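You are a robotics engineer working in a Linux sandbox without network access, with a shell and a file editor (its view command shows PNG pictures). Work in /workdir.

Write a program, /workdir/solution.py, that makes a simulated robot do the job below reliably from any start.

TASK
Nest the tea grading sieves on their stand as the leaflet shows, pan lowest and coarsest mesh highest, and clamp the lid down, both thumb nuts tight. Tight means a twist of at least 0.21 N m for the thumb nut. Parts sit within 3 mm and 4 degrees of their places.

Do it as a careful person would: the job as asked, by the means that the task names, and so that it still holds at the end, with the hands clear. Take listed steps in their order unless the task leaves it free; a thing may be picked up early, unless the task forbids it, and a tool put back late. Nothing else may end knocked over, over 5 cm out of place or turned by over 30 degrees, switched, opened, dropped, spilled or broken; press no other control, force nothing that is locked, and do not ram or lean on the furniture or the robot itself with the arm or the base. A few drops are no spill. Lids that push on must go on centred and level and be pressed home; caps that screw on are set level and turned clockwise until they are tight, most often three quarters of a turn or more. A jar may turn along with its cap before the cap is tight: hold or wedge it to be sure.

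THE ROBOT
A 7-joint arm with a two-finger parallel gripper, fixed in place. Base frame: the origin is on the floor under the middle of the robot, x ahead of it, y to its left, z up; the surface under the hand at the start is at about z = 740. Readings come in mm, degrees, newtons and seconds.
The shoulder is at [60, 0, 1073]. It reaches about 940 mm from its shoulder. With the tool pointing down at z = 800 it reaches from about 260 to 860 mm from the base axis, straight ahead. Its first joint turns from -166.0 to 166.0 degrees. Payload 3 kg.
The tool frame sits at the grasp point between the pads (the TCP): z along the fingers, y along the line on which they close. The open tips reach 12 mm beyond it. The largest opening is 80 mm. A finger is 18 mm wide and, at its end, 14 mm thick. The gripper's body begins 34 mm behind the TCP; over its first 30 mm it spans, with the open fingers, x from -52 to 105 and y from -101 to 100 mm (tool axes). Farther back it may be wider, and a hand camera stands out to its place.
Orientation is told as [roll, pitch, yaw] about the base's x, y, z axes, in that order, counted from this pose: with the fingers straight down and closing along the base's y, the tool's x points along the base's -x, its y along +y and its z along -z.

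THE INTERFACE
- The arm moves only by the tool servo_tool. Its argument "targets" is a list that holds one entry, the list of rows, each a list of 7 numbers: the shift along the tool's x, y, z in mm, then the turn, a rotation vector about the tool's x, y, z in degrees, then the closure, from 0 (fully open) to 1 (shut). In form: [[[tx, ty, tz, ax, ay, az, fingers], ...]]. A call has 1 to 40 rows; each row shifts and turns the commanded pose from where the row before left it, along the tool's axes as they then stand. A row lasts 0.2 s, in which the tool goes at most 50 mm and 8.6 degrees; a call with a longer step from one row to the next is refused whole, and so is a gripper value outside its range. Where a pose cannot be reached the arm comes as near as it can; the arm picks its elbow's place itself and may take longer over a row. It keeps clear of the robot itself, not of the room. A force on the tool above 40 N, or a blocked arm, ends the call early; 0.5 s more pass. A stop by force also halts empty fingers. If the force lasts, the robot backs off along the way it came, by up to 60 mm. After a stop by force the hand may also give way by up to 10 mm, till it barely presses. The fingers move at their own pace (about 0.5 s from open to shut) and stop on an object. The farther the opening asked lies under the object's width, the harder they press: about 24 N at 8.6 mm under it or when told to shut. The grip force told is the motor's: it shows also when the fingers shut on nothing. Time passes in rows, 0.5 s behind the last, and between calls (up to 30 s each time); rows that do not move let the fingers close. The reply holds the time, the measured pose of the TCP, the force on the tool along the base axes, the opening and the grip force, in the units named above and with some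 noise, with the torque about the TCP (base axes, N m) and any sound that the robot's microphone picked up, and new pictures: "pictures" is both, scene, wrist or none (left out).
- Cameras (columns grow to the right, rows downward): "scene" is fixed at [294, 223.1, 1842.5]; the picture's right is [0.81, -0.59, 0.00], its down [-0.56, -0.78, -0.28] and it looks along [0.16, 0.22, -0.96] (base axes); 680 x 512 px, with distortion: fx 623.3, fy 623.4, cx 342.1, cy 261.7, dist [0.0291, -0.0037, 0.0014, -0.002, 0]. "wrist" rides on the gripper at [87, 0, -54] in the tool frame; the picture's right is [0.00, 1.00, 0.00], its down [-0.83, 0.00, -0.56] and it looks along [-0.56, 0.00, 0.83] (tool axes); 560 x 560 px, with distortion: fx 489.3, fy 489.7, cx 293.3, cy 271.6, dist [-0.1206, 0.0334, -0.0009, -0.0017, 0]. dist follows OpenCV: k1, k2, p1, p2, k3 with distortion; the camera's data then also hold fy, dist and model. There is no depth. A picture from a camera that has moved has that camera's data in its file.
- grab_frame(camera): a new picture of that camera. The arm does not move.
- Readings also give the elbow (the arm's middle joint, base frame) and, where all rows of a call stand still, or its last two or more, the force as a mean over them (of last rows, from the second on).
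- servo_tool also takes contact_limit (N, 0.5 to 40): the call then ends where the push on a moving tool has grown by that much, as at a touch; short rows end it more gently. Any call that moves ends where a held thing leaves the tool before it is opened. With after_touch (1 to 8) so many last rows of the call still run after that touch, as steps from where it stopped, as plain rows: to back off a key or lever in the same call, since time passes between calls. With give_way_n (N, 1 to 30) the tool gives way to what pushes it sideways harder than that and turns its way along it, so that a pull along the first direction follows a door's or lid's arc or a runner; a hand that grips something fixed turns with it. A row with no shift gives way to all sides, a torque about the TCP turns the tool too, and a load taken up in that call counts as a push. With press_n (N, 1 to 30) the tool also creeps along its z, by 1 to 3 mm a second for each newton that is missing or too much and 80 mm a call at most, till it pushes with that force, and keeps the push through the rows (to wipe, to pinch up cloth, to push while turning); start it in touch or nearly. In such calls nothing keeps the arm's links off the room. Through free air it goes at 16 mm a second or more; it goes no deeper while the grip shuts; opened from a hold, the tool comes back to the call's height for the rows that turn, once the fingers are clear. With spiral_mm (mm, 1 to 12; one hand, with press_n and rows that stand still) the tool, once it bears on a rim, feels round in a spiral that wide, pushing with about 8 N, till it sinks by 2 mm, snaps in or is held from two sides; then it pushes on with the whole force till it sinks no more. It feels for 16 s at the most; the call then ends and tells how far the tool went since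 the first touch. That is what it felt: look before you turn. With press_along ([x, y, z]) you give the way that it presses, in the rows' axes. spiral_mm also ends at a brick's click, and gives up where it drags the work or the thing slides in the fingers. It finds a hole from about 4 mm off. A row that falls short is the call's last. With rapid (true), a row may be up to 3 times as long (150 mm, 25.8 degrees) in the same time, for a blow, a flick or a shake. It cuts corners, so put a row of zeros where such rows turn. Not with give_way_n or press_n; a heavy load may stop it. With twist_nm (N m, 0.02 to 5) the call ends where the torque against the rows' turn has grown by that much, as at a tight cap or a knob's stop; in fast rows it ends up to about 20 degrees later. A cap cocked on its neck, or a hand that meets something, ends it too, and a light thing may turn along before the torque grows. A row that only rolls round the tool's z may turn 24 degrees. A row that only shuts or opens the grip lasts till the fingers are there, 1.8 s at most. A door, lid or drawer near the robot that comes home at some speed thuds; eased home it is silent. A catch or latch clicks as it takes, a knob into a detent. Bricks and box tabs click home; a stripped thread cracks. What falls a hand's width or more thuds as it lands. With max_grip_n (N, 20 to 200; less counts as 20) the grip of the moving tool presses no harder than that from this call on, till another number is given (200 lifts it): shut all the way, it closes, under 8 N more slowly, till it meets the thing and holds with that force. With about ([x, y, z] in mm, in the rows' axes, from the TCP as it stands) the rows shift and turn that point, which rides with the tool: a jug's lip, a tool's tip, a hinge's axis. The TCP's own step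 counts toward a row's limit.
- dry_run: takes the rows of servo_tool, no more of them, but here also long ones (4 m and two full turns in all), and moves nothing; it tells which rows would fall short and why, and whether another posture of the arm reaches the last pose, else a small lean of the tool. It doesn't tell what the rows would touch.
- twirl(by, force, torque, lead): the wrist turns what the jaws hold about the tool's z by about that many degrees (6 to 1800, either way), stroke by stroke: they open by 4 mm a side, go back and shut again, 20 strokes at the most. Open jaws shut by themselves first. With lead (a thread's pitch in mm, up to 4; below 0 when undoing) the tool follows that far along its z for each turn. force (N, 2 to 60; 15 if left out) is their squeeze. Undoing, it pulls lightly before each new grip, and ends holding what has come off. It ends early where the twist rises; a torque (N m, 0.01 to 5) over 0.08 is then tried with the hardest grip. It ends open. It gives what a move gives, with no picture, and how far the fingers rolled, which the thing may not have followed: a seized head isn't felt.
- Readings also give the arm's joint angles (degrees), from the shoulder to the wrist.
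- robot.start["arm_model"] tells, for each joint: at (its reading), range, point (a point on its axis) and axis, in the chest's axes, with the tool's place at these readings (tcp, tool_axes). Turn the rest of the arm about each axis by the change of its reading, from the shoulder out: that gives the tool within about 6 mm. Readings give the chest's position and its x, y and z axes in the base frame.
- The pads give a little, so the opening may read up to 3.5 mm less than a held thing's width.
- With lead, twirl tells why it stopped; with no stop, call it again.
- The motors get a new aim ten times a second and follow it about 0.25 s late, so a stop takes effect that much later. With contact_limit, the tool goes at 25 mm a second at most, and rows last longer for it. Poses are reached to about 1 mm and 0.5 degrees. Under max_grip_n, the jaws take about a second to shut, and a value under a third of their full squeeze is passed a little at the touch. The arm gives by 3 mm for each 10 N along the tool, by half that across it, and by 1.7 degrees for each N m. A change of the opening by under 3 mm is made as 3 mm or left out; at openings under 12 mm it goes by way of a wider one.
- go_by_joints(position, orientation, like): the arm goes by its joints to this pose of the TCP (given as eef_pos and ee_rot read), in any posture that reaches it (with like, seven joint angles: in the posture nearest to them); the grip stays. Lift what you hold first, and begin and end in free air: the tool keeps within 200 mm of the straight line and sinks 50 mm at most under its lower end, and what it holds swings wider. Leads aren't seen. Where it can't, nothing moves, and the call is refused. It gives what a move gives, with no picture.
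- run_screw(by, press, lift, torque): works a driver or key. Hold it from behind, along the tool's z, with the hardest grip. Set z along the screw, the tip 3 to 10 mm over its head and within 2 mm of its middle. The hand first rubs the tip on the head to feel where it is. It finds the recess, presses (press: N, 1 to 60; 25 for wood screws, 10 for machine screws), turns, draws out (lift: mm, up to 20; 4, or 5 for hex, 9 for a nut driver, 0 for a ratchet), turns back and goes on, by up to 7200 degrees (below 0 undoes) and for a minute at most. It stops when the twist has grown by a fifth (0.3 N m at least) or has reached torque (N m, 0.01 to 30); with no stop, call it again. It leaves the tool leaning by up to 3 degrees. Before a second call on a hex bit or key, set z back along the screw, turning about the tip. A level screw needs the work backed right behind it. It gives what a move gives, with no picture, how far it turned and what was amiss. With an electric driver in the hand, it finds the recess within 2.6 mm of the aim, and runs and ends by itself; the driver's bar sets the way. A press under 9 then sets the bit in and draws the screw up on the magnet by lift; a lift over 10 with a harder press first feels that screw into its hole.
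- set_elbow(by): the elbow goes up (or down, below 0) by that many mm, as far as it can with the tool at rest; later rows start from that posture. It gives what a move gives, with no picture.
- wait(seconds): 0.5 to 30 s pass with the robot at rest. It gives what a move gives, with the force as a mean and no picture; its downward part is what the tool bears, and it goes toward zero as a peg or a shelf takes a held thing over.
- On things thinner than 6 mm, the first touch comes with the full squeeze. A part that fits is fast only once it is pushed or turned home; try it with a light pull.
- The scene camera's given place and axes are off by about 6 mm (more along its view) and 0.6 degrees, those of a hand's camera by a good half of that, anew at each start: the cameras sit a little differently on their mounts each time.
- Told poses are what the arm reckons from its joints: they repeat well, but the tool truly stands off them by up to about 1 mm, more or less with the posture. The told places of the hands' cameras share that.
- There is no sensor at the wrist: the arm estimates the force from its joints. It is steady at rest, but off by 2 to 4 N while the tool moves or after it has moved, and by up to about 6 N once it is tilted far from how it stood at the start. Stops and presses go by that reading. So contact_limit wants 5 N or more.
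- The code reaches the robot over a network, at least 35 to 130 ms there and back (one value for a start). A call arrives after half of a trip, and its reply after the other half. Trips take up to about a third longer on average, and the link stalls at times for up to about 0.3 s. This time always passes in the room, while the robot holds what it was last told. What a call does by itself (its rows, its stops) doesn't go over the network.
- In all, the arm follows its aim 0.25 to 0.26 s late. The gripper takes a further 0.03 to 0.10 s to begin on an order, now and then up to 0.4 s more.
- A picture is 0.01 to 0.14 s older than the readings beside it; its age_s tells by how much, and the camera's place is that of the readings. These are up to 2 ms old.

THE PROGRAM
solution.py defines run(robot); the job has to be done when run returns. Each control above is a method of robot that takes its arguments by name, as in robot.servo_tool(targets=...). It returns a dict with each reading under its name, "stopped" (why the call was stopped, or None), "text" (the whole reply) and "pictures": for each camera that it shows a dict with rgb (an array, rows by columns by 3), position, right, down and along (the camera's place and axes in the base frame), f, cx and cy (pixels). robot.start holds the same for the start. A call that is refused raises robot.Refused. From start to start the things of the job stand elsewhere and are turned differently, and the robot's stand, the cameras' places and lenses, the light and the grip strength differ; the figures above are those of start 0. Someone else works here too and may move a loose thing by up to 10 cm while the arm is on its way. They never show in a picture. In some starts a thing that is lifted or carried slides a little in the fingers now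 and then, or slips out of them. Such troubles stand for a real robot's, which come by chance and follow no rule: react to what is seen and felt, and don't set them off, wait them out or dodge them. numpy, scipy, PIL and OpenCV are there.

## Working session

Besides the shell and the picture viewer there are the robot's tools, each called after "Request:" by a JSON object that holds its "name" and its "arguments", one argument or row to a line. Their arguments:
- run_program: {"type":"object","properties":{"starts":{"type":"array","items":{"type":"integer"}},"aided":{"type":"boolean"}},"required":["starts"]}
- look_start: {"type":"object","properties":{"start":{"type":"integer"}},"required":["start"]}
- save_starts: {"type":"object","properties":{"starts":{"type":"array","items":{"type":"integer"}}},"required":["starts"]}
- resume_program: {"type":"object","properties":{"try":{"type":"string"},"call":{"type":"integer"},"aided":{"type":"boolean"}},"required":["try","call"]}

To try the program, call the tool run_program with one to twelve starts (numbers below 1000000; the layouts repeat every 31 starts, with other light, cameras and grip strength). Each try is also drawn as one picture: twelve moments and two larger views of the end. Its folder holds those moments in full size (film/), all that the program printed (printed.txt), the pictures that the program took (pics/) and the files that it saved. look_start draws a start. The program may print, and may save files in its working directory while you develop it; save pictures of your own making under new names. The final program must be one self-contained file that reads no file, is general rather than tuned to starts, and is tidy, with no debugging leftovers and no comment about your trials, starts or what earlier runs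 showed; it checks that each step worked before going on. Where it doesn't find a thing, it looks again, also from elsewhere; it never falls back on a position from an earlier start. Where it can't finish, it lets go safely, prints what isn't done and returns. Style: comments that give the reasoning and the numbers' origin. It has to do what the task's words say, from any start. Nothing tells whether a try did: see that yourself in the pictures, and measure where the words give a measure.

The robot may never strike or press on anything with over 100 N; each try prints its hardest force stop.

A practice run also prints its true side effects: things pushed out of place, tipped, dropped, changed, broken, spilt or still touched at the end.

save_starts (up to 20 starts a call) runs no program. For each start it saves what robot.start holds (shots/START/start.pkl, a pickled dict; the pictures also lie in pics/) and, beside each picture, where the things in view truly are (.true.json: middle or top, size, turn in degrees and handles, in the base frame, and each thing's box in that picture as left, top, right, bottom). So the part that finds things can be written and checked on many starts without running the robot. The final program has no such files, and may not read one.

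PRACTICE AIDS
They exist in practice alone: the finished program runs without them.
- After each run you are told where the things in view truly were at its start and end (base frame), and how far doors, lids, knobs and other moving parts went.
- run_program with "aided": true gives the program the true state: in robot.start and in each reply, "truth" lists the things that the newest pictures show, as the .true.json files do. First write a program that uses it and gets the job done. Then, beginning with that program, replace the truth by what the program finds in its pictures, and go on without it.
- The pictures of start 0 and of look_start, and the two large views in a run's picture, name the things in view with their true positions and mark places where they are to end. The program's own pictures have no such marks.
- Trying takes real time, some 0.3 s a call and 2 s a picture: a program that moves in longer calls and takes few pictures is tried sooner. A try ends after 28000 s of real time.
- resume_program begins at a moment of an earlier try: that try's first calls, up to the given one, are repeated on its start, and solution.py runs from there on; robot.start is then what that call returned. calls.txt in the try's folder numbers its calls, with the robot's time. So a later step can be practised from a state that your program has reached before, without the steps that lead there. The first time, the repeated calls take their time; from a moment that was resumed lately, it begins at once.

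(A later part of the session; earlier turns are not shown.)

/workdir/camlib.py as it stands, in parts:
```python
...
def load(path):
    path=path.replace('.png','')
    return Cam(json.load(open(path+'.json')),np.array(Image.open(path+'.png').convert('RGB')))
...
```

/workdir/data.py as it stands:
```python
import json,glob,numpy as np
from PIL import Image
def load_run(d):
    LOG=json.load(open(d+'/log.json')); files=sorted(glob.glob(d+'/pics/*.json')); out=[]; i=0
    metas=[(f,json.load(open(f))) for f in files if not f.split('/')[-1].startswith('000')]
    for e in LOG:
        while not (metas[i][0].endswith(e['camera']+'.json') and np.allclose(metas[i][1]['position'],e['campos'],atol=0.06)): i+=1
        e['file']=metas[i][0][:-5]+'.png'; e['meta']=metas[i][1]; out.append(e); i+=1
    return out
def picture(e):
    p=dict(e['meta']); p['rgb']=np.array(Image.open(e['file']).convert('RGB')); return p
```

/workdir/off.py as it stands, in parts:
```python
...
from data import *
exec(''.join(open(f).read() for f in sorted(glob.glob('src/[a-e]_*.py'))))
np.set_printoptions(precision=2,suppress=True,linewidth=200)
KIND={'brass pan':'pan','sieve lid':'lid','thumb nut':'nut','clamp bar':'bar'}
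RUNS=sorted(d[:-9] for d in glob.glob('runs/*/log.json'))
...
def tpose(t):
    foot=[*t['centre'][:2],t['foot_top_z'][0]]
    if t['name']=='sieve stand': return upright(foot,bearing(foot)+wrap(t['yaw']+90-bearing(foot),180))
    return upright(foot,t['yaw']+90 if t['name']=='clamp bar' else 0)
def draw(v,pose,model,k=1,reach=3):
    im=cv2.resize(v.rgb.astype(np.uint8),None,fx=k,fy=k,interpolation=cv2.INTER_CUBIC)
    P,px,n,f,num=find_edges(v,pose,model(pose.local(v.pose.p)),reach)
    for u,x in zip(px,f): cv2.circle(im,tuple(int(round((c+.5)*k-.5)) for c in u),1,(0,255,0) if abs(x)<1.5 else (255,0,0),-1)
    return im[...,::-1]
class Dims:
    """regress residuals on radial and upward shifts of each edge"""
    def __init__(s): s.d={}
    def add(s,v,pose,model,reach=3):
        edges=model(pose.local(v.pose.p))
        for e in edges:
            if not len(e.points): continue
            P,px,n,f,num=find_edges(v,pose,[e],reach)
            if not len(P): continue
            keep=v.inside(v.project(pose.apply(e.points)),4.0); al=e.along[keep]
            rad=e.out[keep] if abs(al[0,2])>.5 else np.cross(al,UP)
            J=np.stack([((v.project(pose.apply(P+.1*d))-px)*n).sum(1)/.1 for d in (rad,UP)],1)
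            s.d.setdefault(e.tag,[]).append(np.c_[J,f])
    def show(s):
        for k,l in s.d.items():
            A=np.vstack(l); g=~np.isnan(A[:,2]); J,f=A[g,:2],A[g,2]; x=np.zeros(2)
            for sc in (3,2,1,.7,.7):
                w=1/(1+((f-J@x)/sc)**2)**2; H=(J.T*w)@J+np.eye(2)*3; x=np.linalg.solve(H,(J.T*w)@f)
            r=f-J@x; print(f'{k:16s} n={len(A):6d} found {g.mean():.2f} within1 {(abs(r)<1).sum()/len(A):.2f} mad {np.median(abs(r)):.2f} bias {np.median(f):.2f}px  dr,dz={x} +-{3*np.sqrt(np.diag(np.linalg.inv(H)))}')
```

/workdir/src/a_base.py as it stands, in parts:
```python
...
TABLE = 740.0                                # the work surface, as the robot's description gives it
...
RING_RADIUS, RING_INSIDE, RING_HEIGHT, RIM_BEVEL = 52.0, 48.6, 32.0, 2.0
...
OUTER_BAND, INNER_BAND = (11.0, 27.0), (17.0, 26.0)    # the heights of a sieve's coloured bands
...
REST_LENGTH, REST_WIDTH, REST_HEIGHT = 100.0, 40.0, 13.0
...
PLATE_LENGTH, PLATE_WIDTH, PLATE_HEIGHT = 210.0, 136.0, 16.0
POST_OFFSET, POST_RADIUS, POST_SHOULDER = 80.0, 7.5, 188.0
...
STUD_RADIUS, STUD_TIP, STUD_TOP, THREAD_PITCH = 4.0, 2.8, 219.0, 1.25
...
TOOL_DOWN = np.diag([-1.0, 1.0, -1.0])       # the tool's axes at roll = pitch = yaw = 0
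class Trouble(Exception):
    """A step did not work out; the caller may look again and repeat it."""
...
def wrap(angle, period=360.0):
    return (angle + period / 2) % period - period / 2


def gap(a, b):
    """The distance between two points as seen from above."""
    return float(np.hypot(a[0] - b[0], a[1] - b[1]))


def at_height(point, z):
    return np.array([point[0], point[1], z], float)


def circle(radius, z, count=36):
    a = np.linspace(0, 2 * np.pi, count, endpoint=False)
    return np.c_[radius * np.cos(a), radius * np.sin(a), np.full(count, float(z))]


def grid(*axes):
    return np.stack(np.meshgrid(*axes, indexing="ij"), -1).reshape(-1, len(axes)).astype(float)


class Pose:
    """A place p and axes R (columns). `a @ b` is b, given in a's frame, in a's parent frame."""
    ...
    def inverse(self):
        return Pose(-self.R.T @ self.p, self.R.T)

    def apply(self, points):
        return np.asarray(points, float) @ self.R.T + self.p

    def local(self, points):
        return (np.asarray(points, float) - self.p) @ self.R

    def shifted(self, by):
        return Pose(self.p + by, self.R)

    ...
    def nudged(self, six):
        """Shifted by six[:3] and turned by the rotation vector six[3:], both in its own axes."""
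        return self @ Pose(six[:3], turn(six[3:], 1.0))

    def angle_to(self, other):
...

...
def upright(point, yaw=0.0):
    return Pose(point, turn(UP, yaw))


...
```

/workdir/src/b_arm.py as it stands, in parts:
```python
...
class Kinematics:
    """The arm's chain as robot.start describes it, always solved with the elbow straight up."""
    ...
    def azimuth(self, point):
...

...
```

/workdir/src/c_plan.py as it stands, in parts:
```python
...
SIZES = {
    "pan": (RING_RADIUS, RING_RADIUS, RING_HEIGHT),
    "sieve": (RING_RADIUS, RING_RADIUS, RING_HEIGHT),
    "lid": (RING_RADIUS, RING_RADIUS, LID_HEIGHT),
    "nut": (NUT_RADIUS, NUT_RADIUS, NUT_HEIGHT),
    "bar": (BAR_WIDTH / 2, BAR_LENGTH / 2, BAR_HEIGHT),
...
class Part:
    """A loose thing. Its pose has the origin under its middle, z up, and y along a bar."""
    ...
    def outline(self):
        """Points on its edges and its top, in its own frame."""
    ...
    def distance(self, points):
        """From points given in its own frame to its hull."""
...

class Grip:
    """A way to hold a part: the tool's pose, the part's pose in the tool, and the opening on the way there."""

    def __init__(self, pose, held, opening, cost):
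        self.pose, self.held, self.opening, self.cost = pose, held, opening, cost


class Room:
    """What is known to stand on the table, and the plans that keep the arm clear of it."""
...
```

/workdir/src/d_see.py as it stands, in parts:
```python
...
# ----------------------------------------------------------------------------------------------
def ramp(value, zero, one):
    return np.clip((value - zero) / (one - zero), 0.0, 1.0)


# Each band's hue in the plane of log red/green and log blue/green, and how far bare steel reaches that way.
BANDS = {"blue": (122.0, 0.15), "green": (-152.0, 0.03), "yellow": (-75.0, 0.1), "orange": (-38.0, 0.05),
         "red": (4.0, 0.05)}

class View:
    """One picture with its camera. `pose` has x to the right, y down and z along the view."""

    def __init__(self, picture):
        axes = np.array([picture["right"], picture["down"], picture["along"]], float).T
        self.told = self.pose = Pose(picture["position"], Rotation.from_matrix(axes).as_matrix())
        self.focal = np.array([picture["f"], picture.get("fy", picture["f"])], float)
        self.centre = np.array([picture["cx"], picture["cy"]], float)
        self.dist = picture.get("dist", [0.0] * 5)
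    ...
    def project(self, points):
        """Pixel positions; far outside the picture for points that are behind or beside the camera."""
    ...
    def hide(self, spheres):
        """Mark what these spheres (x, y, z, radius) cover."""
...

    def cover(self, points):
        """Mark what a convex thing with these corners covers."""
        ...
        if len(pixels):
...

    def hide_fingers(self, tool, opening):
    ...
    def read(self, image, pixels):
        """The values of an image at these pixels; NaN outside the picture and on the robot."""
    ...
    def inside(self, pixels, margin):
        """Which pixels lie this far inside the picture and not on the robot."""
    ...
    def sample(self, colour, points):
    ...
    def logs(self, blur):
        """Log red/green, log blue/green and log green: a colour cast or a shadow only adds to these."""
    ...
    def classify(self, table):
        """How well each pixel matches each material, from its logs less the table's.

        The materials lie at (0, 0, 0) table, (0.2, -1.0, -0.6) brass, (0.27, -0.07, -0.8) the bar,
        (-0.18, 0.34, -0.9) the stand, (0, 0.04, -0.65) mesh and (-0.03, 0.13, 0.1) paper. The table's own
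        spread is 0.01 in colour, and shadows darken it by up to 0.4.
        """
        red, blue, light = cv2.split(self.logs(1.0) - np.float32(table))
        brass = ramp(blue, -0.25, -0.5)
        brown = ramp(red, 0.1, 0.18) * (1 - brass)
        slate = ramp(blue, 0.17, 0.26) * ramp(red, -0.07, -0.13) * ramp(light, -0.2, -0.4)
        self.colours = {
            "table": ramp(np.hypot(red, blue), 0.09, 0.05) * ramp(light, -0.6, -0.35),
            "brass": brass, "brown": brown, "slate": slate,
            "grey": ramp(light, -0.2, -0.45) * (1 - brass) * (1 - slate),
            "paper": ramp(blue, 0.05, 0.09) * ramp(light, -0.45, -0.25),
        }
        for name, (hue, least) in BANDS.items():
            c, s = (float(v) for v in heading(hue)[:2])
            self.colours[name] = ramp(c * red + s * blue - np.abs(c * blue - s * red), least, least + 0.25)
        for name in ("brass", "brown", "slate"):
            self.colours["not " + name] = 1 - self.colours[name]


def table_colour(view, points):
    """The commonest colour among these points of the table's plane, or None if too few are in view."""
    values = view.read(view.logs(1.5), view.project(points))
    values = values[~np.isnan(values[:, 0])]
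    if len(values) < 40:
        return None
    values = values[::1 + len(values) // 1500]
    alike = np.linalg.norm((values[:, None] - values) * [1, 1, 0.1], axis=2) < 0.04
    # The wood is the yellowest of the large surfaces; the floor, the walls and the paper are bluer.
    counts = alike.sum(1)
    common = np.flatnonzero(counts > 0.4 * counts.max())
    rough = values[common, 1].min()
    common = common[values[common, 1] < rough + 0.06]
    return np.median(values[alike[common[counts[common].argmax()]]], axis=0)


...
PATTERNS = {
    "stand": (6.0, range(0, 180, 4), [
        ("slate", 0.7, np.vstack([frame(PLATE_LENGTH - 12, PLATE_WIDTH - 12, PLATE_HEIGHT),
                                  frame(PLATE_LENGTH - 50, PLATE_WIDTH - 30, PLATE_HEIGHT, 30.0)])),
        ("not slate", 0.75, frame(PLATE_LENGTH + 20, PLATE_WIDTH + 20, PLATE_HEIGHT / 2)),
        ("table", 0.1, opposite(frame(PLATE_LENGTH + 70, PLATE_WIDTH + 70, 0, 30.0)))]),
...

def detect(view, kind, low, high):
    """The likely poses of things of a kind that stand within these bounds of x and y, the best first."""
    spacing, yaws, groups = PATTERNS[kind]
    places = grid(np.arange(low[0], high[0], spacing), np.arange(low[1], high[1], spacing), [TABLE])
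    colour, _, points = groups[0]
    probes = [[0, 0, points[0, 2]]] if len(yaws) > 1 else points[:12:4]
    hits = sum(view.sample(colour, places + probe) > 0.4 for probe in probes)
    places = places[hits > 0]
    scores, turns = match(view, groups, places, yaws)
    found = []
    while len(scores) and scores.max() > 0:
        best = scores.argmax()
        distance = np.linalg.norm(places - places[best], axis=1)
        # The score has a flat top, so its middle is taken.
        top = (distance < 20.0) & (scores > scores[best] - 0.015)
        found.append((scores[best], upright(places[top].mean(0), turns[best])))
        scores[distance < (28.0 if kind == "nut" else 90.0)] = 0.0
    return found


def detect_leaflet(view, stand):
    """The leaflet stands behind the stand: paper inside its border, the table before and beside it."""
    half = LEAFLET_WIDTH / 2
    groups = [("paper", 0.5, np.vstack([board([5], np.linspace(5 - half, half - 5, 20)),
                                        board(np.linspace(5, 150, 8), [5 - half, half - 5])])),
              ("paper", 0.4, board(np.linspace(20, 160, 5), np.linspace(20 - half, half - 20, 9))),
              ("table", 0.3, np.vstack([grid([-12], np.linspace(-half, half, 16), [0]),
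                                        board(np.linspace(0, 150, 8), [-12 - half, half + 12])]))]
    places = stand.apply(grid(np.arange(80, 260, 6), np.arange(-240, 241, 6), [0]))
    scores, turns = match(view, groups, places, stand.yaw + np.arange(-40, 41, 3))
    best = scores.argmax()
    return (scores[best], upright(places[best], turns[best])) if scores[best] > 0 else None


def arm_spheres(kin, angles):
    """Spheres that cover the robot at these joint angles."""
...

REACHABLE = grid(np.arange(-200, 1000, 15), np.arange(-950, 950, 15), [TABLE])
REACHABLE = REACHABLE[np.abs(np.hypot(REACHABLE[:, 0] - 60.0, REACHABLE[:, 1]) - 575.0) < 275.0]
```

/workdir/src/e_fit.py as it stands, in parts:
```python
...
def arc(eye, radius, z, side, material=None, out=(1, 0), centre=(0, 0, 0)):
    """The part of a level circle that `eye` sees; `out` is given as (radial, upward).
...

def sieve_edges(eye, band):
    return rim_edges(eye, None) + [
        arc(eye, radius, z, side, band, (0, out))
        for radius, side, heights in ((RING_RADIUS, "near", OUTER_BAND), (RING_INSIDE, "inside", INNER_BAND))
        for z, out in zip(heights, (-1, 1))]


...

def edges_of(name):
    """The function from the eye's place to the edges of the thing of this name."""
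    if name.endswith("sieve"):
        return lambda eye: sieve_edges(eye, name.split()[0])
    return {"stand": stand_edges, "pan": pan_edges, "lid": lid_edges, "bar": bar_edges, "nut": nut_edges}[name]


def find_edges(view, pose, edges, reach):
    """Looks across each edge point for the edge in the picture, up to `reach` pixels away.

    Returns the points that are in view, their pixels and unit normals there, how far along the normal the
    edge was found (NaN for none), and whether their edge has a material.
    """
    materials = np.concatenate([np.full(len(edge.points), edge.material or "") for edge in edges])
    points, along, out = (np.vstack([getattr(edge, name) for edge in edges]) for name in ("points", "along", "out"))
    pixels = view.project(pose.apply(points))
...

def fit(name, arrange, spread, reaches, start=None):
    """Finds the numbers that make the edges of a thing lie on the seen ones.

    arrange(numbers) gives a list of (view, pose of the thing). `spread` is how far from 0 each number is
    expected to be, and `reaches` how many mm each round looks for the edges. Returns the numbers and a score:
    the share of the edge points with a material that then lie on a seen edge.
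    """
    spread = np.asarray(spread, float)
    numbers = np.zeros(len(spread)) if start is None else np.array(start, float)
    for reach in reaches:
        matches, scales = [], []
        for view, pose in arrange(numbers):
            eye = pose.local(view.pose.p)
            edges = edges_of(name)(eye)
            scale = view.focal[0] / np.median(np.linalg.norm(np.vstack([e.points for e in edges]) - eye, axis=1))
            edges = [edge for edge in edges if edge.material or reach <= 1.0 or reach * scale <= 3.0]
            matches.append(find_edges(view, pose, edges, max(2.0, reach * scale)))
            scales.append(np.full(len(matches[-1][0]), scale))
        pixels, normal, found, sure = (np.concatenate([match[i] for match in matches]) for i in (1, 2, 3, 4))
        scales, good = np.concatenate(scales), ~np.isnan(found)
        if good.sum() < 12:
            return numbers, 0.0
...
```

```bash
cd /workdir && python3 - <<'E'
p='src/d_see.py'; s=open(p).read()
a=s.index("# Each band's hue"); b=s.index('class View:')
s=s[:a]+'''def chroma(logs):
    """Hue in degrees (0 red, 120 green) and saturation, from logs less the table's; the paper counts as white."""
    red, blue = np.exp(logs[..., 0] + 0.03), np.exp(logs[..., 1] - 0.13)
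    u, v = 2 * red - 1 - blue, 3 ** 0.5 * (1 - blue)
    return np.degrees(np.arctan2(v, u)), np.hypot(u, v) / (red + 1 + blue)


'''+s[b:]
a=s.index("        for name, (hue, least) in BANDS"); b=s.index('        for name in ("brass", "brown", "slate"):')
s=s[:a]+s[b:]
s=s.replace('''        red, blue, light = cv2.split(self.logs(1.0) - np.float32(table))
''','''        logs = self.logs(1.0) - np.float32(table)
        red, blue, light = cv2.split(logs)
        hue, saturation = chroma(logs)
''').replace('''            "paper": ramp(blue, 0.05, 0.09) * ramp(light, -0.45, -0.25),
''','''            "paper": ramp(blue, 0.05, 0.09) * ramp(light, -0.45, -0.25),
            "hue": hue, "saturation": saturation, "band": ramp(saturation, 0.1, 0.4),
''')
s=s.replace('''def table_colour(view, points):
    """The commonest colour among these points of the table's plane, or None if too few are in view."""
    values = view.read(view.logs(1.5), view.project(points))
    values = values[~np.isnan(values[:, 0])]
    if len(values) < 40:
        return None
''','''def table_colour(view):
    """The logs of the commonest colour in the table's plane."""
    values = view.read(view.logs(1.5), view.project(WORK_AREA))
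    values = values[~np.isnan(values[:, 0])]
    if len(values) < 40:
        raise Trouble("the table is not in view")
''')
a=s.index('def detect(view'); b=s.index('    colour, _, points = groups[0]')
s=s[:a]+'''def detect(view, kind, within=np.inf):
    """The likely poses of things of a kind that stand within this distance of the camera, the best first."""
    spacing, yaws, groups = PATTERNS[kind]
    area = WORK_AREA[view.inside(view.project(WORK_AREA), 0.0) & (np.hypot(*(WORK_AREA - view.pose.p).T[:2]) < within)]
    if not len(area):
        return []
    places = grid(*(np.arange(area[:, i].min(), area[:, i].max(), spacing) for i in (0, 1)), [TABLE])
'''+s[b:]
s=s.replace('''        found.append((scores[best], upright(places[top].mean(0), turns[best])))
        scores[distance < (28.0 if kind == "nut" else 90.0)] = 0.0
''','''        found.append(upright(places[top].mean(0), turns[best]))
        scores[distance < {"nut": 28.0, "bar": 150.0}.get(kind, 90.0)] = 0.0
''')
a=s.index('REACHABLE = grid'); s=s[:a].rstrip()+'\n'
s=s.replace('''def ramp(value, zero, one):''','''# Points of the table's plane from 200 to 960 mm from the shoulder, which is as far as a leaning hand gets.
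WORK_AREA = grid(np.arange(-400, 1030, 15), np.arange(-960, 961, 15), [TABLE])
WORK_AREA = WORK_AREA[np.abs(np.hypot(WORK_AREA[:, 0] - 60.0, WORK_AREA[:, 1]) - 580.0) < 380.0]


def ramp(value, zero, one):''')
open(p,'w').write(s)
p='src/e_fit.py'; s=open(p).read()
s=s.replace('def sieve_edges(eye, band):','def sieve_edges(eye):').replace('side, band, (0, out))','side, "band", (0, out))')
a=s.index('def edges_of'); b=s.index('def find_edges')
s=s[:a]+'''EDGES = {"stand": stand_edges, "sieve": sieve_edges, "pan": pan_edges, "lid": lid_edges, "bar": bar_edges,
         "nut": nut_edges}


'''+s[b:]
s=s.replace('def fit(name,','def fit(kind,').replace('edges_of(name)(eye)','EDGES[kind](eye)')
open(p,'w').write(s)
E
cat > src/f_eyes.py <<'E'


# ----------------------------------------------------------------------------------------------
# Keeping track of things
# ----------------------------------------------------------------------------------------------
BAND_HUES = {"red": 5.0, "orange": 23.0, "yellow": 44.0, "green": 120.0, "blue": -141.0}
KINDS = ("bar", "lid", "pan", "sieve", "nut")
REACHES = (9.0, 5.0, 2.5, 1.2, 0.8)
SEEN = 0.42     # the least score of a fit: a part in plain view scores 0.6 to 0.9, a mistake under 0.3

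# How far a pose may be off, as shifts along and turns about its own axes.
STANDING = (8.0, 8.0, 0.2, 0.05, 0.05, 4.0)
LOOSE = (12.0, 12.0, 12.0, 10.0, 10.0, 6.0)
HELD = (3.0, 1.5, 5.0, 2.0, 4.0, 2.0)       # in the tool's axes: the pads fix y, but a part can slide and swing


def measure(view, kind, pose, spread, shifts=((0, 0, 0),), held=Pose([0, 0, 0])):
    """The score and the pose of the best of the fits that begin at these shifts from a pose.

    For a part in the hand, `pose` is the tool's and `held` the part's pose in it.
    """
    fits = [fit(kind, lambda six: [(view, pose.nudged(six) @ held)], spread, REACHES, [*shift, 0, 0, 0])
            for shift in shifts]
    numbers, score = max(fits, key=lambda found: found[1])
    return score, pose.nudged(numbers) @ held


def name_of(view, kind, pose):
    """A sieve is named by the hue of the strongest colours on its bands."""
    if kind != "sieve":
        return kind
    eye = pose.local(view.pose.p)
    points = pose.apply(np.vstack([arc(eye, RING_RADIUS, z, "near").points for z in (15, 19, 23)]
                                  + [arc(eye, RING_INSIDE, np.mean(INNER_BAND), "inside").points]))
    hues, saturations = view.sample("hue", points), np.nan_to_num(view.sample("saturation", points))
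    hues = hues[saturations > max(0.15, np.percentile(saturations, 60))]
    votes = {colour: (np.abs(wrap(hues - hue)) < (9.0 if 0 < hue < 60 else 30.0)).sum()
             for colour, hue in BAND_HUES.items()}
    colour = max(votes, key=votes.get)
    return f"{colour} sieve" if votes[colour] > max(10, 0.6 * len(hues)) else kind


class Eyes:
    def __init__(self, robot, arm, room):
        self.robot, self.arm, self.room = robot, arm, room
        self.mount = np.zeros(6)    # how the hand's camera really sits, against its given pose
        self.table = None           # the table's colour in the hand's camera
        self.scene = None           # the scene camera's latest picture
        self.scene_shift = np.zeros(3)

    def look(self):
        view = View(self.robot.grab_frame(camera="wrist")["pictures"]["wrist"])
        view.pose = view.told.nudged(self.mount)
        view.hide_fingers(self.arm.pose, self.arm.width)
        view.classify(table_colour(view) if self.table is None else self.table)
        return view

    def look_down(self):
        self.scene = view = View(self.robot.grab_frame(camera="scene")["pictures"]["scene"])
        view.pose = view.told.shifted(self.scene_shift)
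        view.hide(arm_spheres(self.arm.kin, self.arm.reply["joint angles"]))
        view.classify(table_colour(view))

    def cover_posts(self, view):
        for side in (-1, 1):
            post = np.vstack([circle(POST_RADIUS + 1, z, 8) for z in (PLATE_HEIGHT, POST_SHOULDER)]
                             + [circle(STUD_RADIUS + 1, STUD_TOP, 8)])
            view.cover(self.room.stand.apply(post + [0, side * POST_OFFSET, 0]))

    def cover_stack(self, view):
        for part in self.room.parts:
            if part.placed:
                view.cover(part.pose.apply(part.outline()))

    # ---- the stand ---------------------------------------------------------------------------
    def spot_stand(self, view):
        """Its rough pose, or None. It looks the same from both sides, so x is taken away from the robot."""
        for pose in detect(view, "stand"):
            away = self.arm.kin.azimuth(pose.p)
            return upright(pose.p, away + wrap(pose.yaw - away, 180.0))
        return None

    def calibrate(self, views):
        """Views from all round give the stand's pose and the mount of the hand's camera together."""
        self.table = np.median([table_colour(view) for view in views], axis=0)
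        for view in views:
            view.classify(self.table)
        spotted = [pose for pose in map(self.spot_stand, views) if pose and gap(pose.p, self.room.stand.p) < 120.0]
        if not spotted:
            raise Trouble("the stand is not in the hand's pictures")
        rough = upright(np.median([pose.p for pose in spotted], axis=0), np.median([pose.yaw for pose in spotted]))

        def arrange(numbers):
            for view in views:
                view.pose = view.told.nudged(numbers[:6])
            return [(view, rough @ upright([*numbers[6:8], 0], numbers[8])) for view in views]

        numbers, score = fit("stand", arrange, (4, 4, 4, 0.5, 0.5, 0.5, 20, 20, 5), (14, 8, 4, 2.5, 2, 1.5, 1.5))
        if score < 0.5:
            raise Trouble("the stand could not be measured")
        self.mount, self.room.stand = numbers[:6], arrange(numbers)[0][1]
        # The scene camera is off by a centimetre or two at the table; the stand shows by how much.
        seen = self.spot_stand(self.scene)
        if seen and gap(seen.p, self.room.stand.p) < 50.0:
            self.scene_shift = self.scene_shift + self.room.stand.p - seen.p
            self.scene.pose = self.scene.told.shifted(self.scene_shift)
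        leaflets = (detect_leaflet(view, self.room.stand) for view in [self.scene] + views)
        self.room.leaflet = next((pose for pose in leaflets if pose), None)

    def follow_stand(self, view):
        """Measures the stand again and takes the stack along if it has been moved. Returns whether it is seen."""
        self.cover_stack(view)
        score, pose = measure(view, "stand", self.room.stand, STANDING)
        if score < SEEN:
            score, pose = measure(view, "stand", self.spot_stand(view) or self.room.stand, STANDING)
        change = upright(at_height(pose.p, TABLE), pose.yaw) @ self.room.stand.inverse()
        if score >= SEEN and (gap(pose.p, self.room.stand.p) > 1.5 or pose.angle_to(self.room.stand) > 0.8):
            self.room.stand = change @ self.room.stand
            for part in self.room.parts:
                if part.placed:
                    part.pose = change @ part.pose
        return score >= SEEN

    # ---- loose things ------------------------------------------------------------------------
    def take_stock(self):
        """Enters what the scene camera shows and is not yet known; the hand's camera confirms it later."""
        self.cover_stack(self.scene)
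        for kind in KINDS:
            for pose in detect(self.scene, kind):
                new = Part(kind, pose)
                if not any(new.overlaps(part) for part in self.room.parts):
                    self.room.parts.append(new)

    def observe(self, view):
        """Enters the parts in a picture from high up, in place of what was believed of them. Returns them."""
        self.cover_posts(view)
        self.cover_stack(view)
        seen = []
        for kind in KINDS:
            for rough in detect(view, kind, 420.0):
                levels = (TABLE, TABLE + REST_HEIGHT) if kind == "bar" else (TABLE,)
                score, pose = max((measure(view, kind, rough.at(z), STANDING) for z in levels), key=lambda m: m[0])
                part = Part(kind, pose)
                if score < 0.55:
                    # It may have been dropped onto the edge of something.
                    other, pose = measure(view, kind, rough, LOOSE, grid([-8, 8], [-8, 8], [10]))
                    if other > max(score + 0.15, 0.55) and TABLE - 3.0 < pose.p[2] < TABLE + 45.0:
                        score, part.pose = other, pose
                if score >= SEEN and part.shown(view) > 0.7 and not any(part.overlaps(p) for p in seen):
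                    part.name = name_of(view, kind, part.pose)
                    seen.append(part)
        placed = {part.name for part in self.room.parts if part.placed and part.kind != "nut"}
        seen = [part for part in seen if part.name not in placed | {"sieve"}]
        self.room.parts = seen + [old for old in self.room.parts if old.placed or not any(
            old.overlaps(new) or old.name == new.name != "nut" for new in seen)]
        return seen

    def locate(self, part, view, spread=STANDING, shifts=((0, 0, 0),)):
        """Measures a part near its believed pose. Returns whether it is there."""
        score, pose = measure(view, part.kind, part.pose, spread, shifts)
        there = score >= SEEN and name_of(view, part.kind, pose) == part.name
        if there:
            part.pose = pose
        return there

    def in_hand(self, part, held):
        """The pose of a part in the hand; it may have slid down since it was `held`."""
        tool = self.arm.pose
        score, pose = measure(self.look(), part.kind, tool, HELD, grid([0], [0], [0, 5, 10]), held)
        if score < 0.3:
            raise Trouble(f"the {part.name} sits askew in the hand")
        return tool.inverse() @ pose

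    def bare_spot(self, part, now):
        """The nearest place for a part where the table is bare and the hand has room on all sides."""
        room = self.room
        x, y, _ = SIZES[part.kind]
        area = grid(np.linspace(-x - 45, x + 45, 9), np.linspace(-y - 40, y + 40, 19), [0])
        cloud = room.cloud(part)[:, :3]
        spots = [(gap(p, now.p) + 0.5 * abs(twist) + 3.0 * max(0.0, 290.0 - gap(p, room.stand.p)), p, twist)
                 for p in WORK_AREA[::3] for twist in (range(-90, 90, 30) if part.kind == "bar" else [0])
                 if 380.0 < gap(p, room.kin.shoulder) < 680.0 and gap(p, room.stand.p) > 220.0]
        for _, p, twist in sorted(spots, key=lambda spot: spot[0]):
            pose = upright(p, now.yaw + twist)
            if (np.nan_to_num(self.scene.sample("table", pose.apply(area))).mean() > 0.985
                    and part.distance(at_table(pose.local(cloud))).min() > 35.0):
                return pose
        raise Trouble(f"there is no bare spot for the {part.name}")
E
python3 - <<'E'
p='/workdir/src/f_eyes.py'; s=open(p).read()
s=s.replace('part.distance(at_table(pose.local(cloud)))','part.distance(pose.local(cloud) * [1, 1, 0])')
open(p,'w').write(s)
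p='/workdir/src/d_see.py'; s=open(p).read()
s=s.replace('return (scores[best], upright(places[best], turns[best])) if scores[best] > 0 else None','return upright(places[best], turns[best]) if scores[best] > 0 else None')
open(p,'w').write(s)
p='/workdir/src/c_plan.py'; s=open(p).read()
s=s.replace('''

class Grip:''','''
    def overlaps(self, other):
        """Whether the two would stand in the same place, so that one must be a wrong or an old sighting."""
        if "rest" in (self.kind, other.kind):
            return False
        return gap(self.pose.p, other.pose.p) < max(SIZES[self.kind][0], SIZES[other.kind][0], 25.0) + 5.0

    def shown(self, view):
        """The share of its outline that a picture shows."""
        return view.inside(view.project(self.pose.apply(self.outline())), 2.0).mean()


class Grip:''')
open(p,'w').write(s)
E
sed -i "s/src\/\[a-e\]_/src\/[a-f]_/" off.py && python3 - <<'E'
p='/workdir/off.py'; s=open(p).read(); s=s[:s.index('class Dims')]
s+='''
class Fake:
    pass
def eyes_for(d):
    st=pickle.load(open('shots/0/start.pkl','rb')); arm=Fake(); arm.kin=Kinematics(st); room=Room(arm.kin); robot=Fake(); E=Eyes(robot,arm,room)
    def at(e):
        arm.pose=tool(e); arm.width=e['width']; arm.reply={'joint angles':e['q']}; robot.grab_frame=lambda camera:{'pictures':{camera:picture(e)}}
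    return E,at
def tname(t): return KIND.get(t['name'],t['name'])
'''
open(p,'w').write(s)
E
cat > t_eyes.py <<'E'
from off import *
R={}
def rec(k,*v): R.setdefault(k,[]).append(v)
for d in RUNS:
    L=load_run(d); E,at=eyes_for(d); room=E.room; at(L[0]); t0=time.time(); E.look_down(); room.stand=E.spot_stand(E.scene); V=[]
    for e in L[1:7]: at(e); V.append(E.look())
    E.calibrate(V); T=tpose([t for t in L[0]['truth']+L[1]['truth'] if t['name']=='sieve stand'][0]); E.take_stock(); n0=len(room.parts)
    print(d,'stand err',room.stand.p-T.p,round(room.stand.yaw-T.yaw,2),'mount',E.mount,'shift',E.scene_shift,'leaf',[None if l is None else np.r_[room.stand.local(l.p)[:2],l.yaw-room.stand.yaw].round().tolist() for l in [room.leaflet]+[detect_leaflet(v,room.stand) for v in V]])
    for v in V: E.observe(v)
    print('   ',n0,[p.name for p in room.parts],f'{time.time()-t0:.1f}s')
    for e in L[7:]:
        if e['camera']!='wrist': continue
        at(e); tag=e['tag']; T=[t for t in e['truth'] if tname(t)==e['part']]
        if not T or tag=='persist': continue
        t=min(T,key=lambda t:gap(t['centre'],e['p'])); kind=e['part'].split()[-1]; tp=tpose(t); mid=lambda pose:pose.apply([0,0,SIZES[kind][2]/2])-t['centre']
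        if tag.endswith('look_at'):
            seen=E.observe(E.look())
            for p in seen:
                u=min([u for u in e['truth'] if u['name'] not in('bar rest','leaflet','sieve stand')],key=lambda u:gap(u['centre'],p.pose.p)); err=np.linalg.norm(tpose(u).p-p.pose.p)
                if tname(u)!=p.name or err>4: print('    WRONG',e['file'],p.name,u['name'],round(err),p.pose.tilt)
            if not any(p.name==e['part'] for p in seen): print('    MISS',e['file'],e['part'])
        elif tag.endswith('pick'):
            p=Part(kind,tp.shifted([2,-2,0])); p.name=e['part']; v=E.look(); E.cover_posts(v); q,pose=measure(v,kind,p.pose,STANDING); rec(('pick',kind),q,np.linalg.norm(mid(pose)),p.shown(v))
            if not E.locate(p,v): print('    NOT LOCATED',e['file'],e['part'],q,name_of(v,kind,pose))
        elif tag.endswith('in_hand'):
            R0=tool(e).R@TOOL_DOWN if t['tilt']>3 and kind!='bar' else tp.R; tp=Pose(t['centre']-R0@[0,0,SIZES[kind][2]/2],R0); v=E.look(); held=tool(e).inverse()@tp; res=[]
            for off in ([0,0,0,0,0,0],[1,.5,-7,1,3,1],[-2,0,-12,0,-4,0]):
                q,pose=measure(v,kind,tool(e),HELD,grid([0],[0],[0,5,10]),Pose([0,0,0]).nudged(np.array(off,float))@held); res.append(pose); rec(('hand',kind),q,np.linalg.norm(mid(pose)),pose.tilt-t['tilt'],np.linalg.norm(pose.p-res[0].p))
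                if q<.4 or np.linalg.norm(mid(pose))>2.5: print('    HAND',e['file'],e['part'],off,round(q,2),mid(pose),pose.tilt,t['tilt'])
        else:
            v=E.look(); q,pose=measure(v,kind,tp.shifted([1,1,3]),LOOSE,grid([0],[0],[0,6])); rec(('seat',kind),q,gap(mid(pose),[0,0]),mid(pose)[2],pose.tilt-t['tilt'])
            if name_of(v,kind,pose)!=e['part']: print('    NAME',e['file'])
            p=Part(kind,tp); p.name=e['part']; p.placed=True; room.parts=[o for o in room.parts if o.name!=p.name or o.placed]+[p]
for k in sorted(R):
    a=np.array(R[k]); print(k,len(a),*[np.percentile(a[:,i],[0,50,100]) for i in range(a.shape[1])])
E
time python3 t_eyes.py
```

```text
runs/012_start40 stand err [ 0.92 -0.94  0.  ] -0.27 mount [-2.46  1.61 -4.95  0.05 -0.04  0.13] shift [ 6.92 -7.94  0.  ] leaf [[122.0, -150.0, 2.0], [122.0, -174.0, 2.0], [122.0, -156.0, -1.0], [122.0, -144.0, -1.0], None, None, [122.0, -156.0, -1.0]]
    10 ['bar', 'orange sieve', 'blue sieve', 'green sieve', 'red sieve', 'lid', 'yellow sieve', 'pan', 'nut', 'nut'] 10.9s
    HAND runs/012_start40/pics/036_wrist.png bar [-2, 0, -12, 0, -4, 0] 0.84 [ 0.99  3.17 -0.74] 0.14863662019609414 0
    HAND runs/012_start40/pics/061_wrist.png pan [-2, 0, -12, 0, -4, 0] 0.72 [-0.83 -0.32  5.49] 5.829759694757404 1
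    HAND runs/012_start40/pics/064_wrist.png pan [-2, 0, -12, 0, -4, 0] 0.68 [-0.62 -0.59  6.  ] 5.0801789127394406 1
    MISS runs/012_start40/pics/104_wrist.png green sieve
    WRONG runs/012_start40/pics/184_wrist.png bar clamp bar 14 0.0003955027511683703
runs/013_start41 stand err [-0.1  -0.77  0.  ] -0.08 mount [ 0.48  0.93 -0.22 -0.27 -0.37  0.33] shift [-21.1   -3.77   0.  ] leaf [[128.0, 6.0, -1.0], [122.0, -12.0, 2.0], [122.0, -126.0, -1.0], [128.0, 0.0, -1.0], [128.0, 84.0, -4.0], None, [128.0, 6.0, -4.0]]
    10 ['bar', 'orange sieve', 'nut', 'red sieve', 'green sieve', 'blue sieve', 'yellow sieve', 'nut', 'lid', 'pan'] 11.3s
    HAND runs/013_start41/pics/036_wrist.png bar [-2, 0, -12, 0, -4, 0] 0.77 [-2.87  0.45 -0.48] 0.3977613439921924 0
    HAND runs/013_start41/pics/038_wrist.png bar [-2, 0, -12, 0, -4, 0] 0.79 [-2.22  1.93 -0.42] 0.27071363657889763 0
    HAND runs/013_start41/pics/061_wrist.png pan [-2, 0, -12, 0, -4, 0] 0.69 [-0.69 -0.63  5.52] 5.594283200026642 1
    HAND runs/013_start41/pics/064_wrist.png pan [-2, 0, -12, 0, -4, 0] 0.66 [-0.67 -1.23  5.5 ] 4.528214042876176 1
    MISS runs/013_start41/pics/119_wrist.png green sieve
    WRONG runs/013_start41/pics/268_wrist.png bar clamp bar 13 0.00022405011660019648
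    HAND runs/013_start41/pics/284_wrist.png bar [-2, 0, -12, 0, -4, 0] 0.62 [ 1.14 -1.44  3.  ] 2.164793963162857 0
    HAND runs/013_start41/pics/311_wrist.png nut [1, 0.5, -7, 1, 3, 1] 0.62 [-0.34 -3.19  2.1 ] 2.102822557809615 0
runs/013_start42 stand err [ 0.69 -0.63  0.  ] -0.03 mount [ 1.14  0.45 -3.46 -0.11  0.21 -0.53] shift [4.69 3.37 0.  ] leaf [[152.0, -78.0, 2.0], None, None, [158.0, -90.0, 5.0], [146.0, -18.0, 2.0], None, [158.0, -90.0, 5.0]]
    10 ['bar', 'orange sieve', 'red sieve', 'nut', 'blue sieve', 'yellow sieve', 'lid', 'pan', 'sieve', 'nut'] 10.4s
    WRONG runs/013_start42/pics/021_wrist.png bar clamp bar 14 0.0004262485770865578
    WRONG runs/013_start42/pics/021_wrist.png green sieve green sieve 6 0.4916082318633409
    HAND runs/013_start42/pics/036_wrist.png bar [-2, 0, -12, 0, -4, 0] 0.84 [ 0.42 -2.82 -0.37] 0.08575661880857977 0
    HAND runs/013_start42/pics/038_wrist.png bar [-2, 0, -12, 0, -4, 0] 0.83 [ 1.49 -2.43  0.3 ] 0.0408164920456555 0
    HAND runs/013_start42/pics/073_wrist.png pan [-2, 0, -12, 0, -4, 0] 0.68 [-1.43  1.67  5.19] 16.675857107247833 16
    HAND runs/013_start42/pics/076_wrist.png pan [-2, 0, -12, 0, -4, 0] 0.68 [-0.9   0.13  6.19] 5.0905816395573895 0
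    MISS runs/013_start42/pics/114_wrist.png green sieve
    WRONG runs/013_start42/pics/168_wrist.png bar clamp bar 36 0.00103862818577732
runs/013_start43 stand err [-1.04 -0.53  0.  ] -0.08 mount [-1.74  3.19  2.4   0.16  0.26  0.26] shift [-9.04  6.47  0.  ] leaf [[116.0, -24.0, -16.0], [86.0, -126.0, -13.0], None, [116.0, -24.0, -16.0], [116.0, -12.0, -16.0], None, [116.0, -30.0, -13.0]]
    11 ['bar', 'orange sieve', 'blue sieve', 'red sieve', 'nut', 'yellow sieve', 'pan', 'green sieve', 'nut', 'lid', 'sieve'] 11.4s
    WRONG runs/013_start43/pics/021_wrist.png bar clamp bar 14 0.0004123107988432317
    HAND runs/013_start43/pics/035_wrist.png bar [-2, 0, -12, 0, -4, 0] 0.82 [ 1.78 -2.25 -0.38] 0.20389143172314536 0
    HAND runs/013_start43/pics/038_wrist.png bar [-2, 0, -12, 0, -4, 0] 0.82 [-1.28  3.05 -0.01] 0.3102395702111499 0
    HAND runs/013_start43/pics/063_wrist.png pan [-2, 0, -12, 0, -4, 0] 0.71 [-3.09 -1.76  4.32] 21.56000832481089 21
    HAND runs/013_start43/pics/066_wrist.png pan [1, 0.5, -7, 1, 3, 1] 0.68 [-1.46 -0.23  2.63] 0.7747594287684073 0
    HAND runs/013_start43/pics/066_wrist.png pan [-2, 0, -12, 0, -4, 0] 0.67 [-1.79 -0.75  4.37] 3.3041892607147214 0
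    WRONG runs/013_start43/pics/080_wrist.png bar clamp bar 42 0.00023660623374566856
    HAND runs/013_start43/pics/094_wrist.png blue sieve [0, 0, 0, 0, 0, 0] 0.83 [-2.47  0.28  0.35] 0.41350249011235407 1
    HAND runs/013_start43/pics/094_wrist.png blue sieve [1, 0.5, -7, 1, 3, 1] 0.83 [-2.48  0.24  0.35] 0.44030462824669786 1
    HAND runs/013_start43/pics/097_wrist.png blue sieve [0, 0, 0, 0, 0, 0] 0.82 [-2.5   1.13  1.29] 0.50805301247296 1
    HAND runs/013_start43/pics/097_wrist.png blue sieve [1, 0.5, -7, 1, 3, 1] 0.83 [-2.41  1.    1.13] 0.5779653015535827 1
    HAND runs/013_start43/pics/097_wrist.png blue sieve [-2, 0, -12, 0, -4, 0] 0.83 [-2.45  1.01  1.17] 0.6347559202836518 1
    MISS runs/013_start43/pics/109_wrist.png green sieve
    HAND runs/013_start43/pics/149_wrist.png yellow sieve [0, 0, 0, 0, 0, 0] 0.84 [-2.46 -0.16  0.56] 11.064058443750751 11
    HAND runs/013_start43/pics/152_wrist.png yellow sieve [0, 0, 0, 0, 0, 0] 0.86 [-2.69  0.29  1.08] 0.7221910624280874 0
    HAND runs/013_start43/pics/152_wrist.png yellow sieve [1, 0.5, -7, 1, 3, 1] 0.86 [-2.71  0.24  1.09] 0.9118067793506784 0
    HAND runs/013_start43/pics/152_wrist.png yellow sieve [-2, 0, -12, 0, -4, 0] 0.86 [-2.71  0.24  1.11] 0.8395999365080583 0
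    HAND runs/013_start43/pics/178_wrist.png orange sieve [-2, 0, -12, 0, -4, 0] 0.37 [ 1.51 -2.46  6.26] 10.582074122592731 0
runs/013_start44 stand err [-0.91  0.78  0.  ] -0.37 mount [ 2.39  0.94  1.28 -0.48  0.04  0.37] shift [ 9.09 -0.22  0.  ] leaf [[170.0, -18.0, 17.0], None, None, [170.0, -18.0, 17.0], [194.0, 240.0, -37.0], None, [176.0, -24.0, 17.0]]
    10 ['bar', 'orange sieve', 'lid', 'red sieve', 'nut', 'blue sieve', 'green sieve', 'pan', 'sieve', 'nut'] 10.6s
    NOT LOCATED runs/013_start44/pics/026_wrist.png bar 0.4112903225806452 bar
    HAND runs/013_start44/pics/036_wrist.png bar [-2, 0, -12, 0, -4, 0] 0.82 [ 0.53  2.62 -0.16] 0.08700696163415386 0
    HAND runs/013_start44/pics/061_wrist.png pan [-2, 0, -12, 0, -4, 0] 0.68 [-0.75  1.45  4.92] 4.160038020136542 0
    HAND runs/013_start44/pics/064_wrist.png pan [-2, 0, -12, 0, -4, 0] 0.68 [-1.26  1.42  4.21] 4.617794815756508 0
    WRONG runs/013_start44/pics/127_wrist.png bar clamp bar 24 0.001215047687973403
    HAND runs/013_start44/pics/241_wrist.png red sieve [-2, 0, -12, 0, -4, 0] 0.81 [-1.59  2.68  5.63] 2.0772982767303896 0
runs/013_start45 stand err [ 0.53 -1.86  0.  ] -0.18 mount [ 1.7  -3.78 -4.36  0.28  0.22  0.05] shift [-11.47  13.14   0.  ] leaf [[122.0, -156.0, -10.0], [122.0, -150.0, -10.0], [122.0, -156.0, -10.0], [128.0, -150.0, -10.0], None, None, [128.0, -156.0, -10.0]]
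    10 ['bar', 'green sieve', 'orange sieve', 'red sieve', 'nut', 'blue sieve', 'nut', 'lid', 'pan', 'sieve'] 10.7s
    HAND runs/013_start45/pics/036_wrist.png bar [-2, 0, -12, 0, -4, 0] 0.81 [-0.19  2.93  0.35] 0.2843854111183364 0
    HAND runs/013_start45/pics/038_wrist.png bar [-2, 0, -12, 0, -4, 0] 0.82 [-0.44  3.04  0.16] 0.14383114336706404 0
    HAND runs/013_start45/pics/065_wrist.png pan [-2, 0, -12, 0, -4, 0] 0.73 [-1.59 -0.56  4.84] 7.088683245592191 1
    HAND runs/013_start45/pics/068_wrist.png pan [1, 0.5, -7, 1, 3, 1] 0.59 [-0.01  0.18  2.94] 1.0374173951054084 2
    HAND runs/013_start45/pics/068_wrist.png pan [-2, 0, -12, 0, -4, 0] 0.63 [-0.8  -0.88  5.85] 5.727441626385981 2
    HAND runs/013_start45/pics/110_wrist.png blue sieve [-2, 0, -12, 0, -4, 0] 0.82 [-1.35  0.78  5.54] 2.3869102141773153 1
    HAND runs/013_start45/pics/113_wrist.png blue sieve [-2, 0, -12, 0, -4, 0] 0.81 [-1.31  0.69  5.16] 2.490249701193633 1
    MISS runs/013_start45/pics/123_wrist.png green sieve
    NAME runs/013_start45/pics/147_wrist.png
    HAND runs/013_start45/pics/167_wrist.png yellow sieve [-2, 0, -12, 0, -4, 0] 0.81 [-1.15  0.88  5.33] 2.1868675663915056 1
    HAND runs/013_start45/pics/219_wrist.png red sieve [-2, 0, -12, 0, -4, 0] 0.82 [-1.81  0.52  5.1 ] 1.8813593707336955 1
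    WRONG runs/013_start45/pics/256_wrist.png bar clamp bar 14 0.00024264901917914167
    HAND runs/013_start45/pics/269_wrist.png bar [-2, 0, -12, 0, -4, 0] 0.72 [ 1.02 -0.98  3.2 ] 2.303332021181086 0
    HAND runs/013_start45/pics/271_wrist.png bar [-2, 0, -12, 0, -4, 0] 0.69 [ 1.04 -2.23  1.24] 0.8126121226570983 0
    HAND runs/013_start45/pics/295_wrist.png nut [1, 0.5, -7, 1, 3, 1] 0.59 [ 0.06 -2.3   1.09] 3.0248240278847494 2
    HAND runs/013_start45/pics/297_wrist.png nut [0, 0, 0, 0, 0, 0] 0.68 [-1.3  -2.05  0.82] 2.202877812880238 2
    HAND runs/013_start45/pics/297_wrist.png nut [1, 0.5, -7, 1, 3, 1] 0.66 [-2.42 -3.    1.77] 3.1474366051411713 2
runs/013_start46 stand err [-1.28 -0.2   0.  ] -0.2 mount [-0.42 -1.03  3.76 -0.24  0.2   0.11] shift [2.72 8.8  0.  ] leaf [[170.0, -84.0, 8.0], [170.0, -96.0, 8.0], [170.0, -102.0, 8.0], [170.0, -96.0, 8.0], None, None, [164.0, -96.0, 8.0]]
    8 ['bar', 'blue sieve', 'green sieve', 'red sieve', 'nut', 'yellow sieve', 'orange sieve', 'lid', 'pan', 'nut'] 9.9s
    WRONG runs/013_start46/pics/021_wrist.png orange sieve orange sieve 11 1.85185435746384
    HAND runs/013_start46/pics/036_wrist.png bar [-2, 0, -12, 0, -4, 0] 0.81 [ 0.15  2.94 -0.2 ] 0.09531388511951787 0
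    HAND runs/013_start46/pics/038_wrist.png bar [-2, 0, -12, 0, -4, 0] 0.81 [-0.48  2.45 -0.27] 0.3680217637898164 0
    HAND runs/013_start46/pics/065_wrist.png pan [-2, 0, -12, 0, -4, 0] 0.72 [-1.8   0.24  3.13] 5.962540058528784 1
    HAND runs/013_start46/pics/068_wrist.png pan [-2, 0, -12, 0, -4, 0] 0.67 [-2.07  0.11  3.83] 3.66316034129136 1
    HAND runs/013_start46/pics/095_wrist.png blue sieve [-2, 0, -12, 0, -4, 0] 0.81 [-2.57  1.8   4.57] 1.9445539773238862 1
    MISS runs/013_start46/pics/110_wrist.png green sieve
    MISS runs/013_start46/pics/133_wrist.png green sieve
    HAND runs/013_start46/pics/147_wrist.png green sieve [1, 0.5, -7, 1, 3, 1] 0.79 [-1.42 -0.85  2.26] 0.5560580640264241 0
    HAND runs/013_start46/pics/147_wrist.png green sieve [-2, 0, -12, 0, -4, 0] 0.78 [-1.59 -2.36  5.77] 2.5353136652917616 0
    HAND runs/013_start46/pics/149_wrist.png green sieve [-2, 0, -12, 0, -4, 0] 0.81 [-2.31  1.54  3.86] 1.5760731229678842 0
    HAND runs/013_start46/pics/174_wrist.png yellow sieve [-2, 0, -12, 0, -4, 0] 0.81 [-2.53  0.99  4.8 ] 1.9533535348064046 0
    HAND runs/013_start46/pics/198_wrist.png orange sieve [-2, 0, -12, 0, -4, 0] 0.81 [-1.25  2.7   4.28] 1.5262081893962804 0
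    HAND runs/013_start46/pics/201_wrist.png orange sieve [-2, 0, -12, 0, -4, 0] 0.81 [-2.55  1.32  3.31] 1.5030328003130222 0
    HAND runs/013_start46/pics/225_wrist.png red sieve [-2, 0, -12, 0, -4, 0] 0.81 [-2.11 -1.09  4.64] 1.5529162349279406 1
    HAND runs/013_start46/pics/228_wrist.png red sieve [-2, 0, -12, 0, -4, 0] 0.81 [-2.43 -0.94  4.12] 1.6327010006809883 0
('hand', 'bar') 84 [0.62 0.79 0.84] [0.16 1.48 3.51] [-0.42  0.38  2.3 ] [0.   0.15 3.57]
('hand', 'lid') 42 [0.55 0.64 0.74] [0.53 0.93 2.01] [0.06 0.22 0.44] [0.   0.02 0.1 ]
('hand', 'nut') 93 [0.57 0.69 0.76] [0.74 1.54 4.24] [-0.31  0.79  2.1 ] [0.   0.22 2.6 ]
('hand', 'pan') 42 [0.59 0.69 0.74] [0.42 1.96 6.25] [-0.96  0.38  6.09] [0.   0.52 6.08]
('hand', 'sieve') 216 [0.37 0.84 0.88] [0.51 1.4  6.89] [-0.85  0.01 10.58] [ 0.    0.11 10.  ]
('pick', 'bar') 28 [0.41 0.75 0.93] [0.3  1.08 1.58] [0.79 0.92 1.  ]
('pick', 'lid') 14 [0.82 0.88 0.91] [0.72 1.29 2.19] [1. 1. 1.]
('pick', 'nut') 32 [0.72 0.8  0.84] [0.51 1.16 2.06] [1. 1. 1.]
('pick', 'pan') 16 [0.65 0.82 0.88] [0.57 1.23 1.58] [0.27 0.96 1.  ]
('pick', 'sieve') 82 [0.67 0.91 0.95] [ 0.5   1.27 10.47] [0.17 0.96 1.  ]
('seat', 'bar') 7 [0.85 0.87 0.87] [0.83 1.39 1.93] [-1.31 -0.79 -0.57] [0.16 0.32 2.09]
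('seat', 'lid') 7 [0.83 0.88 0.9 ] [0.66 1.22 1.77] [0.16 0.54 0.7 ] [0.08 0.13 0.19]
('seat', 'nut') 14 [0.71 0.81 0.83] [0.36 0.96 2.06] [-0.9  -0.34  0.7 ] [0.62 0.83 1.79]
('seat', 'pan') 7 [0.64 0.68 0.72] [4.63 7.37 8.62] [-4.26 -3.96 -3.24] [5.59 5.77 6.19]
('seat', 'sieve') 35 [0.66 0.87 0.96] [0.27 1.22 3.73] [0.24 0.48 3.25] [0.03 0.1  4.06]
real	2m14.465s
user	2m12.955s
sys	0m1.777s
```

```bash
cd /workdir && cat > dbg2.py <<'E'
from off import *
CAL=pickle.load(open('cal.pkl','rb')); ims=[]
for d,f,name in (('runs/012_start40','104','green sieve'),('runs/013_start45','147','green sieve'),('runs/013_start42','084','pan'),('runs/013_start44','026','bar')):
    c=CAL[d]; e=[e for e in load_run(d) if f+'_' in e['file'].split('/')[-1]][0]; v=view(e,c['table'],c['mount']); kind=name.split()[-1]
    p=tpose([t for t in e['truth'] if tname(t)==name][0]); q,pose=measure(v,kind,p,STANDING); print(q,pose.p-p.p,name_of(v,kind,pose))
    u=v.project(pose.apply([0,0,20])); h=130; x0,y0=int(np.clip(u[0]-h,0,560-2*h)),int(np.clip(u[1]-h,0,560-2*h)); k=1.5
    im=draw(v,pose,EDGES[kind],k); m=cv2.resize(v.colours[{'sieve':'band','pan':'brass','bar':'brown'}[kind]],None,fx=k,fy=k)
    sl=np.s_[int(y0*k):int(y0*k)+390,int(x0*k):int(x0*k)+390]; ims.append(np.vstack([im[sl],np.dstack([m[sl]*255]*3).astype(np.uint8)]))
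cv2.imwrite('v/s.png',np.hstack(ims))
E
python3 dbg2.py
```

```text
0.41841004184100417 [ 0.08 -0.86  0.03] green sieve
0.7740585774058577 [-0.08 -0.74 -0.09] green sieve
0.6901408450704225 [-0.02 -0.71  0.08] pan
0.4274193548387097 [-0.58  0.65 -0.01] bar
```

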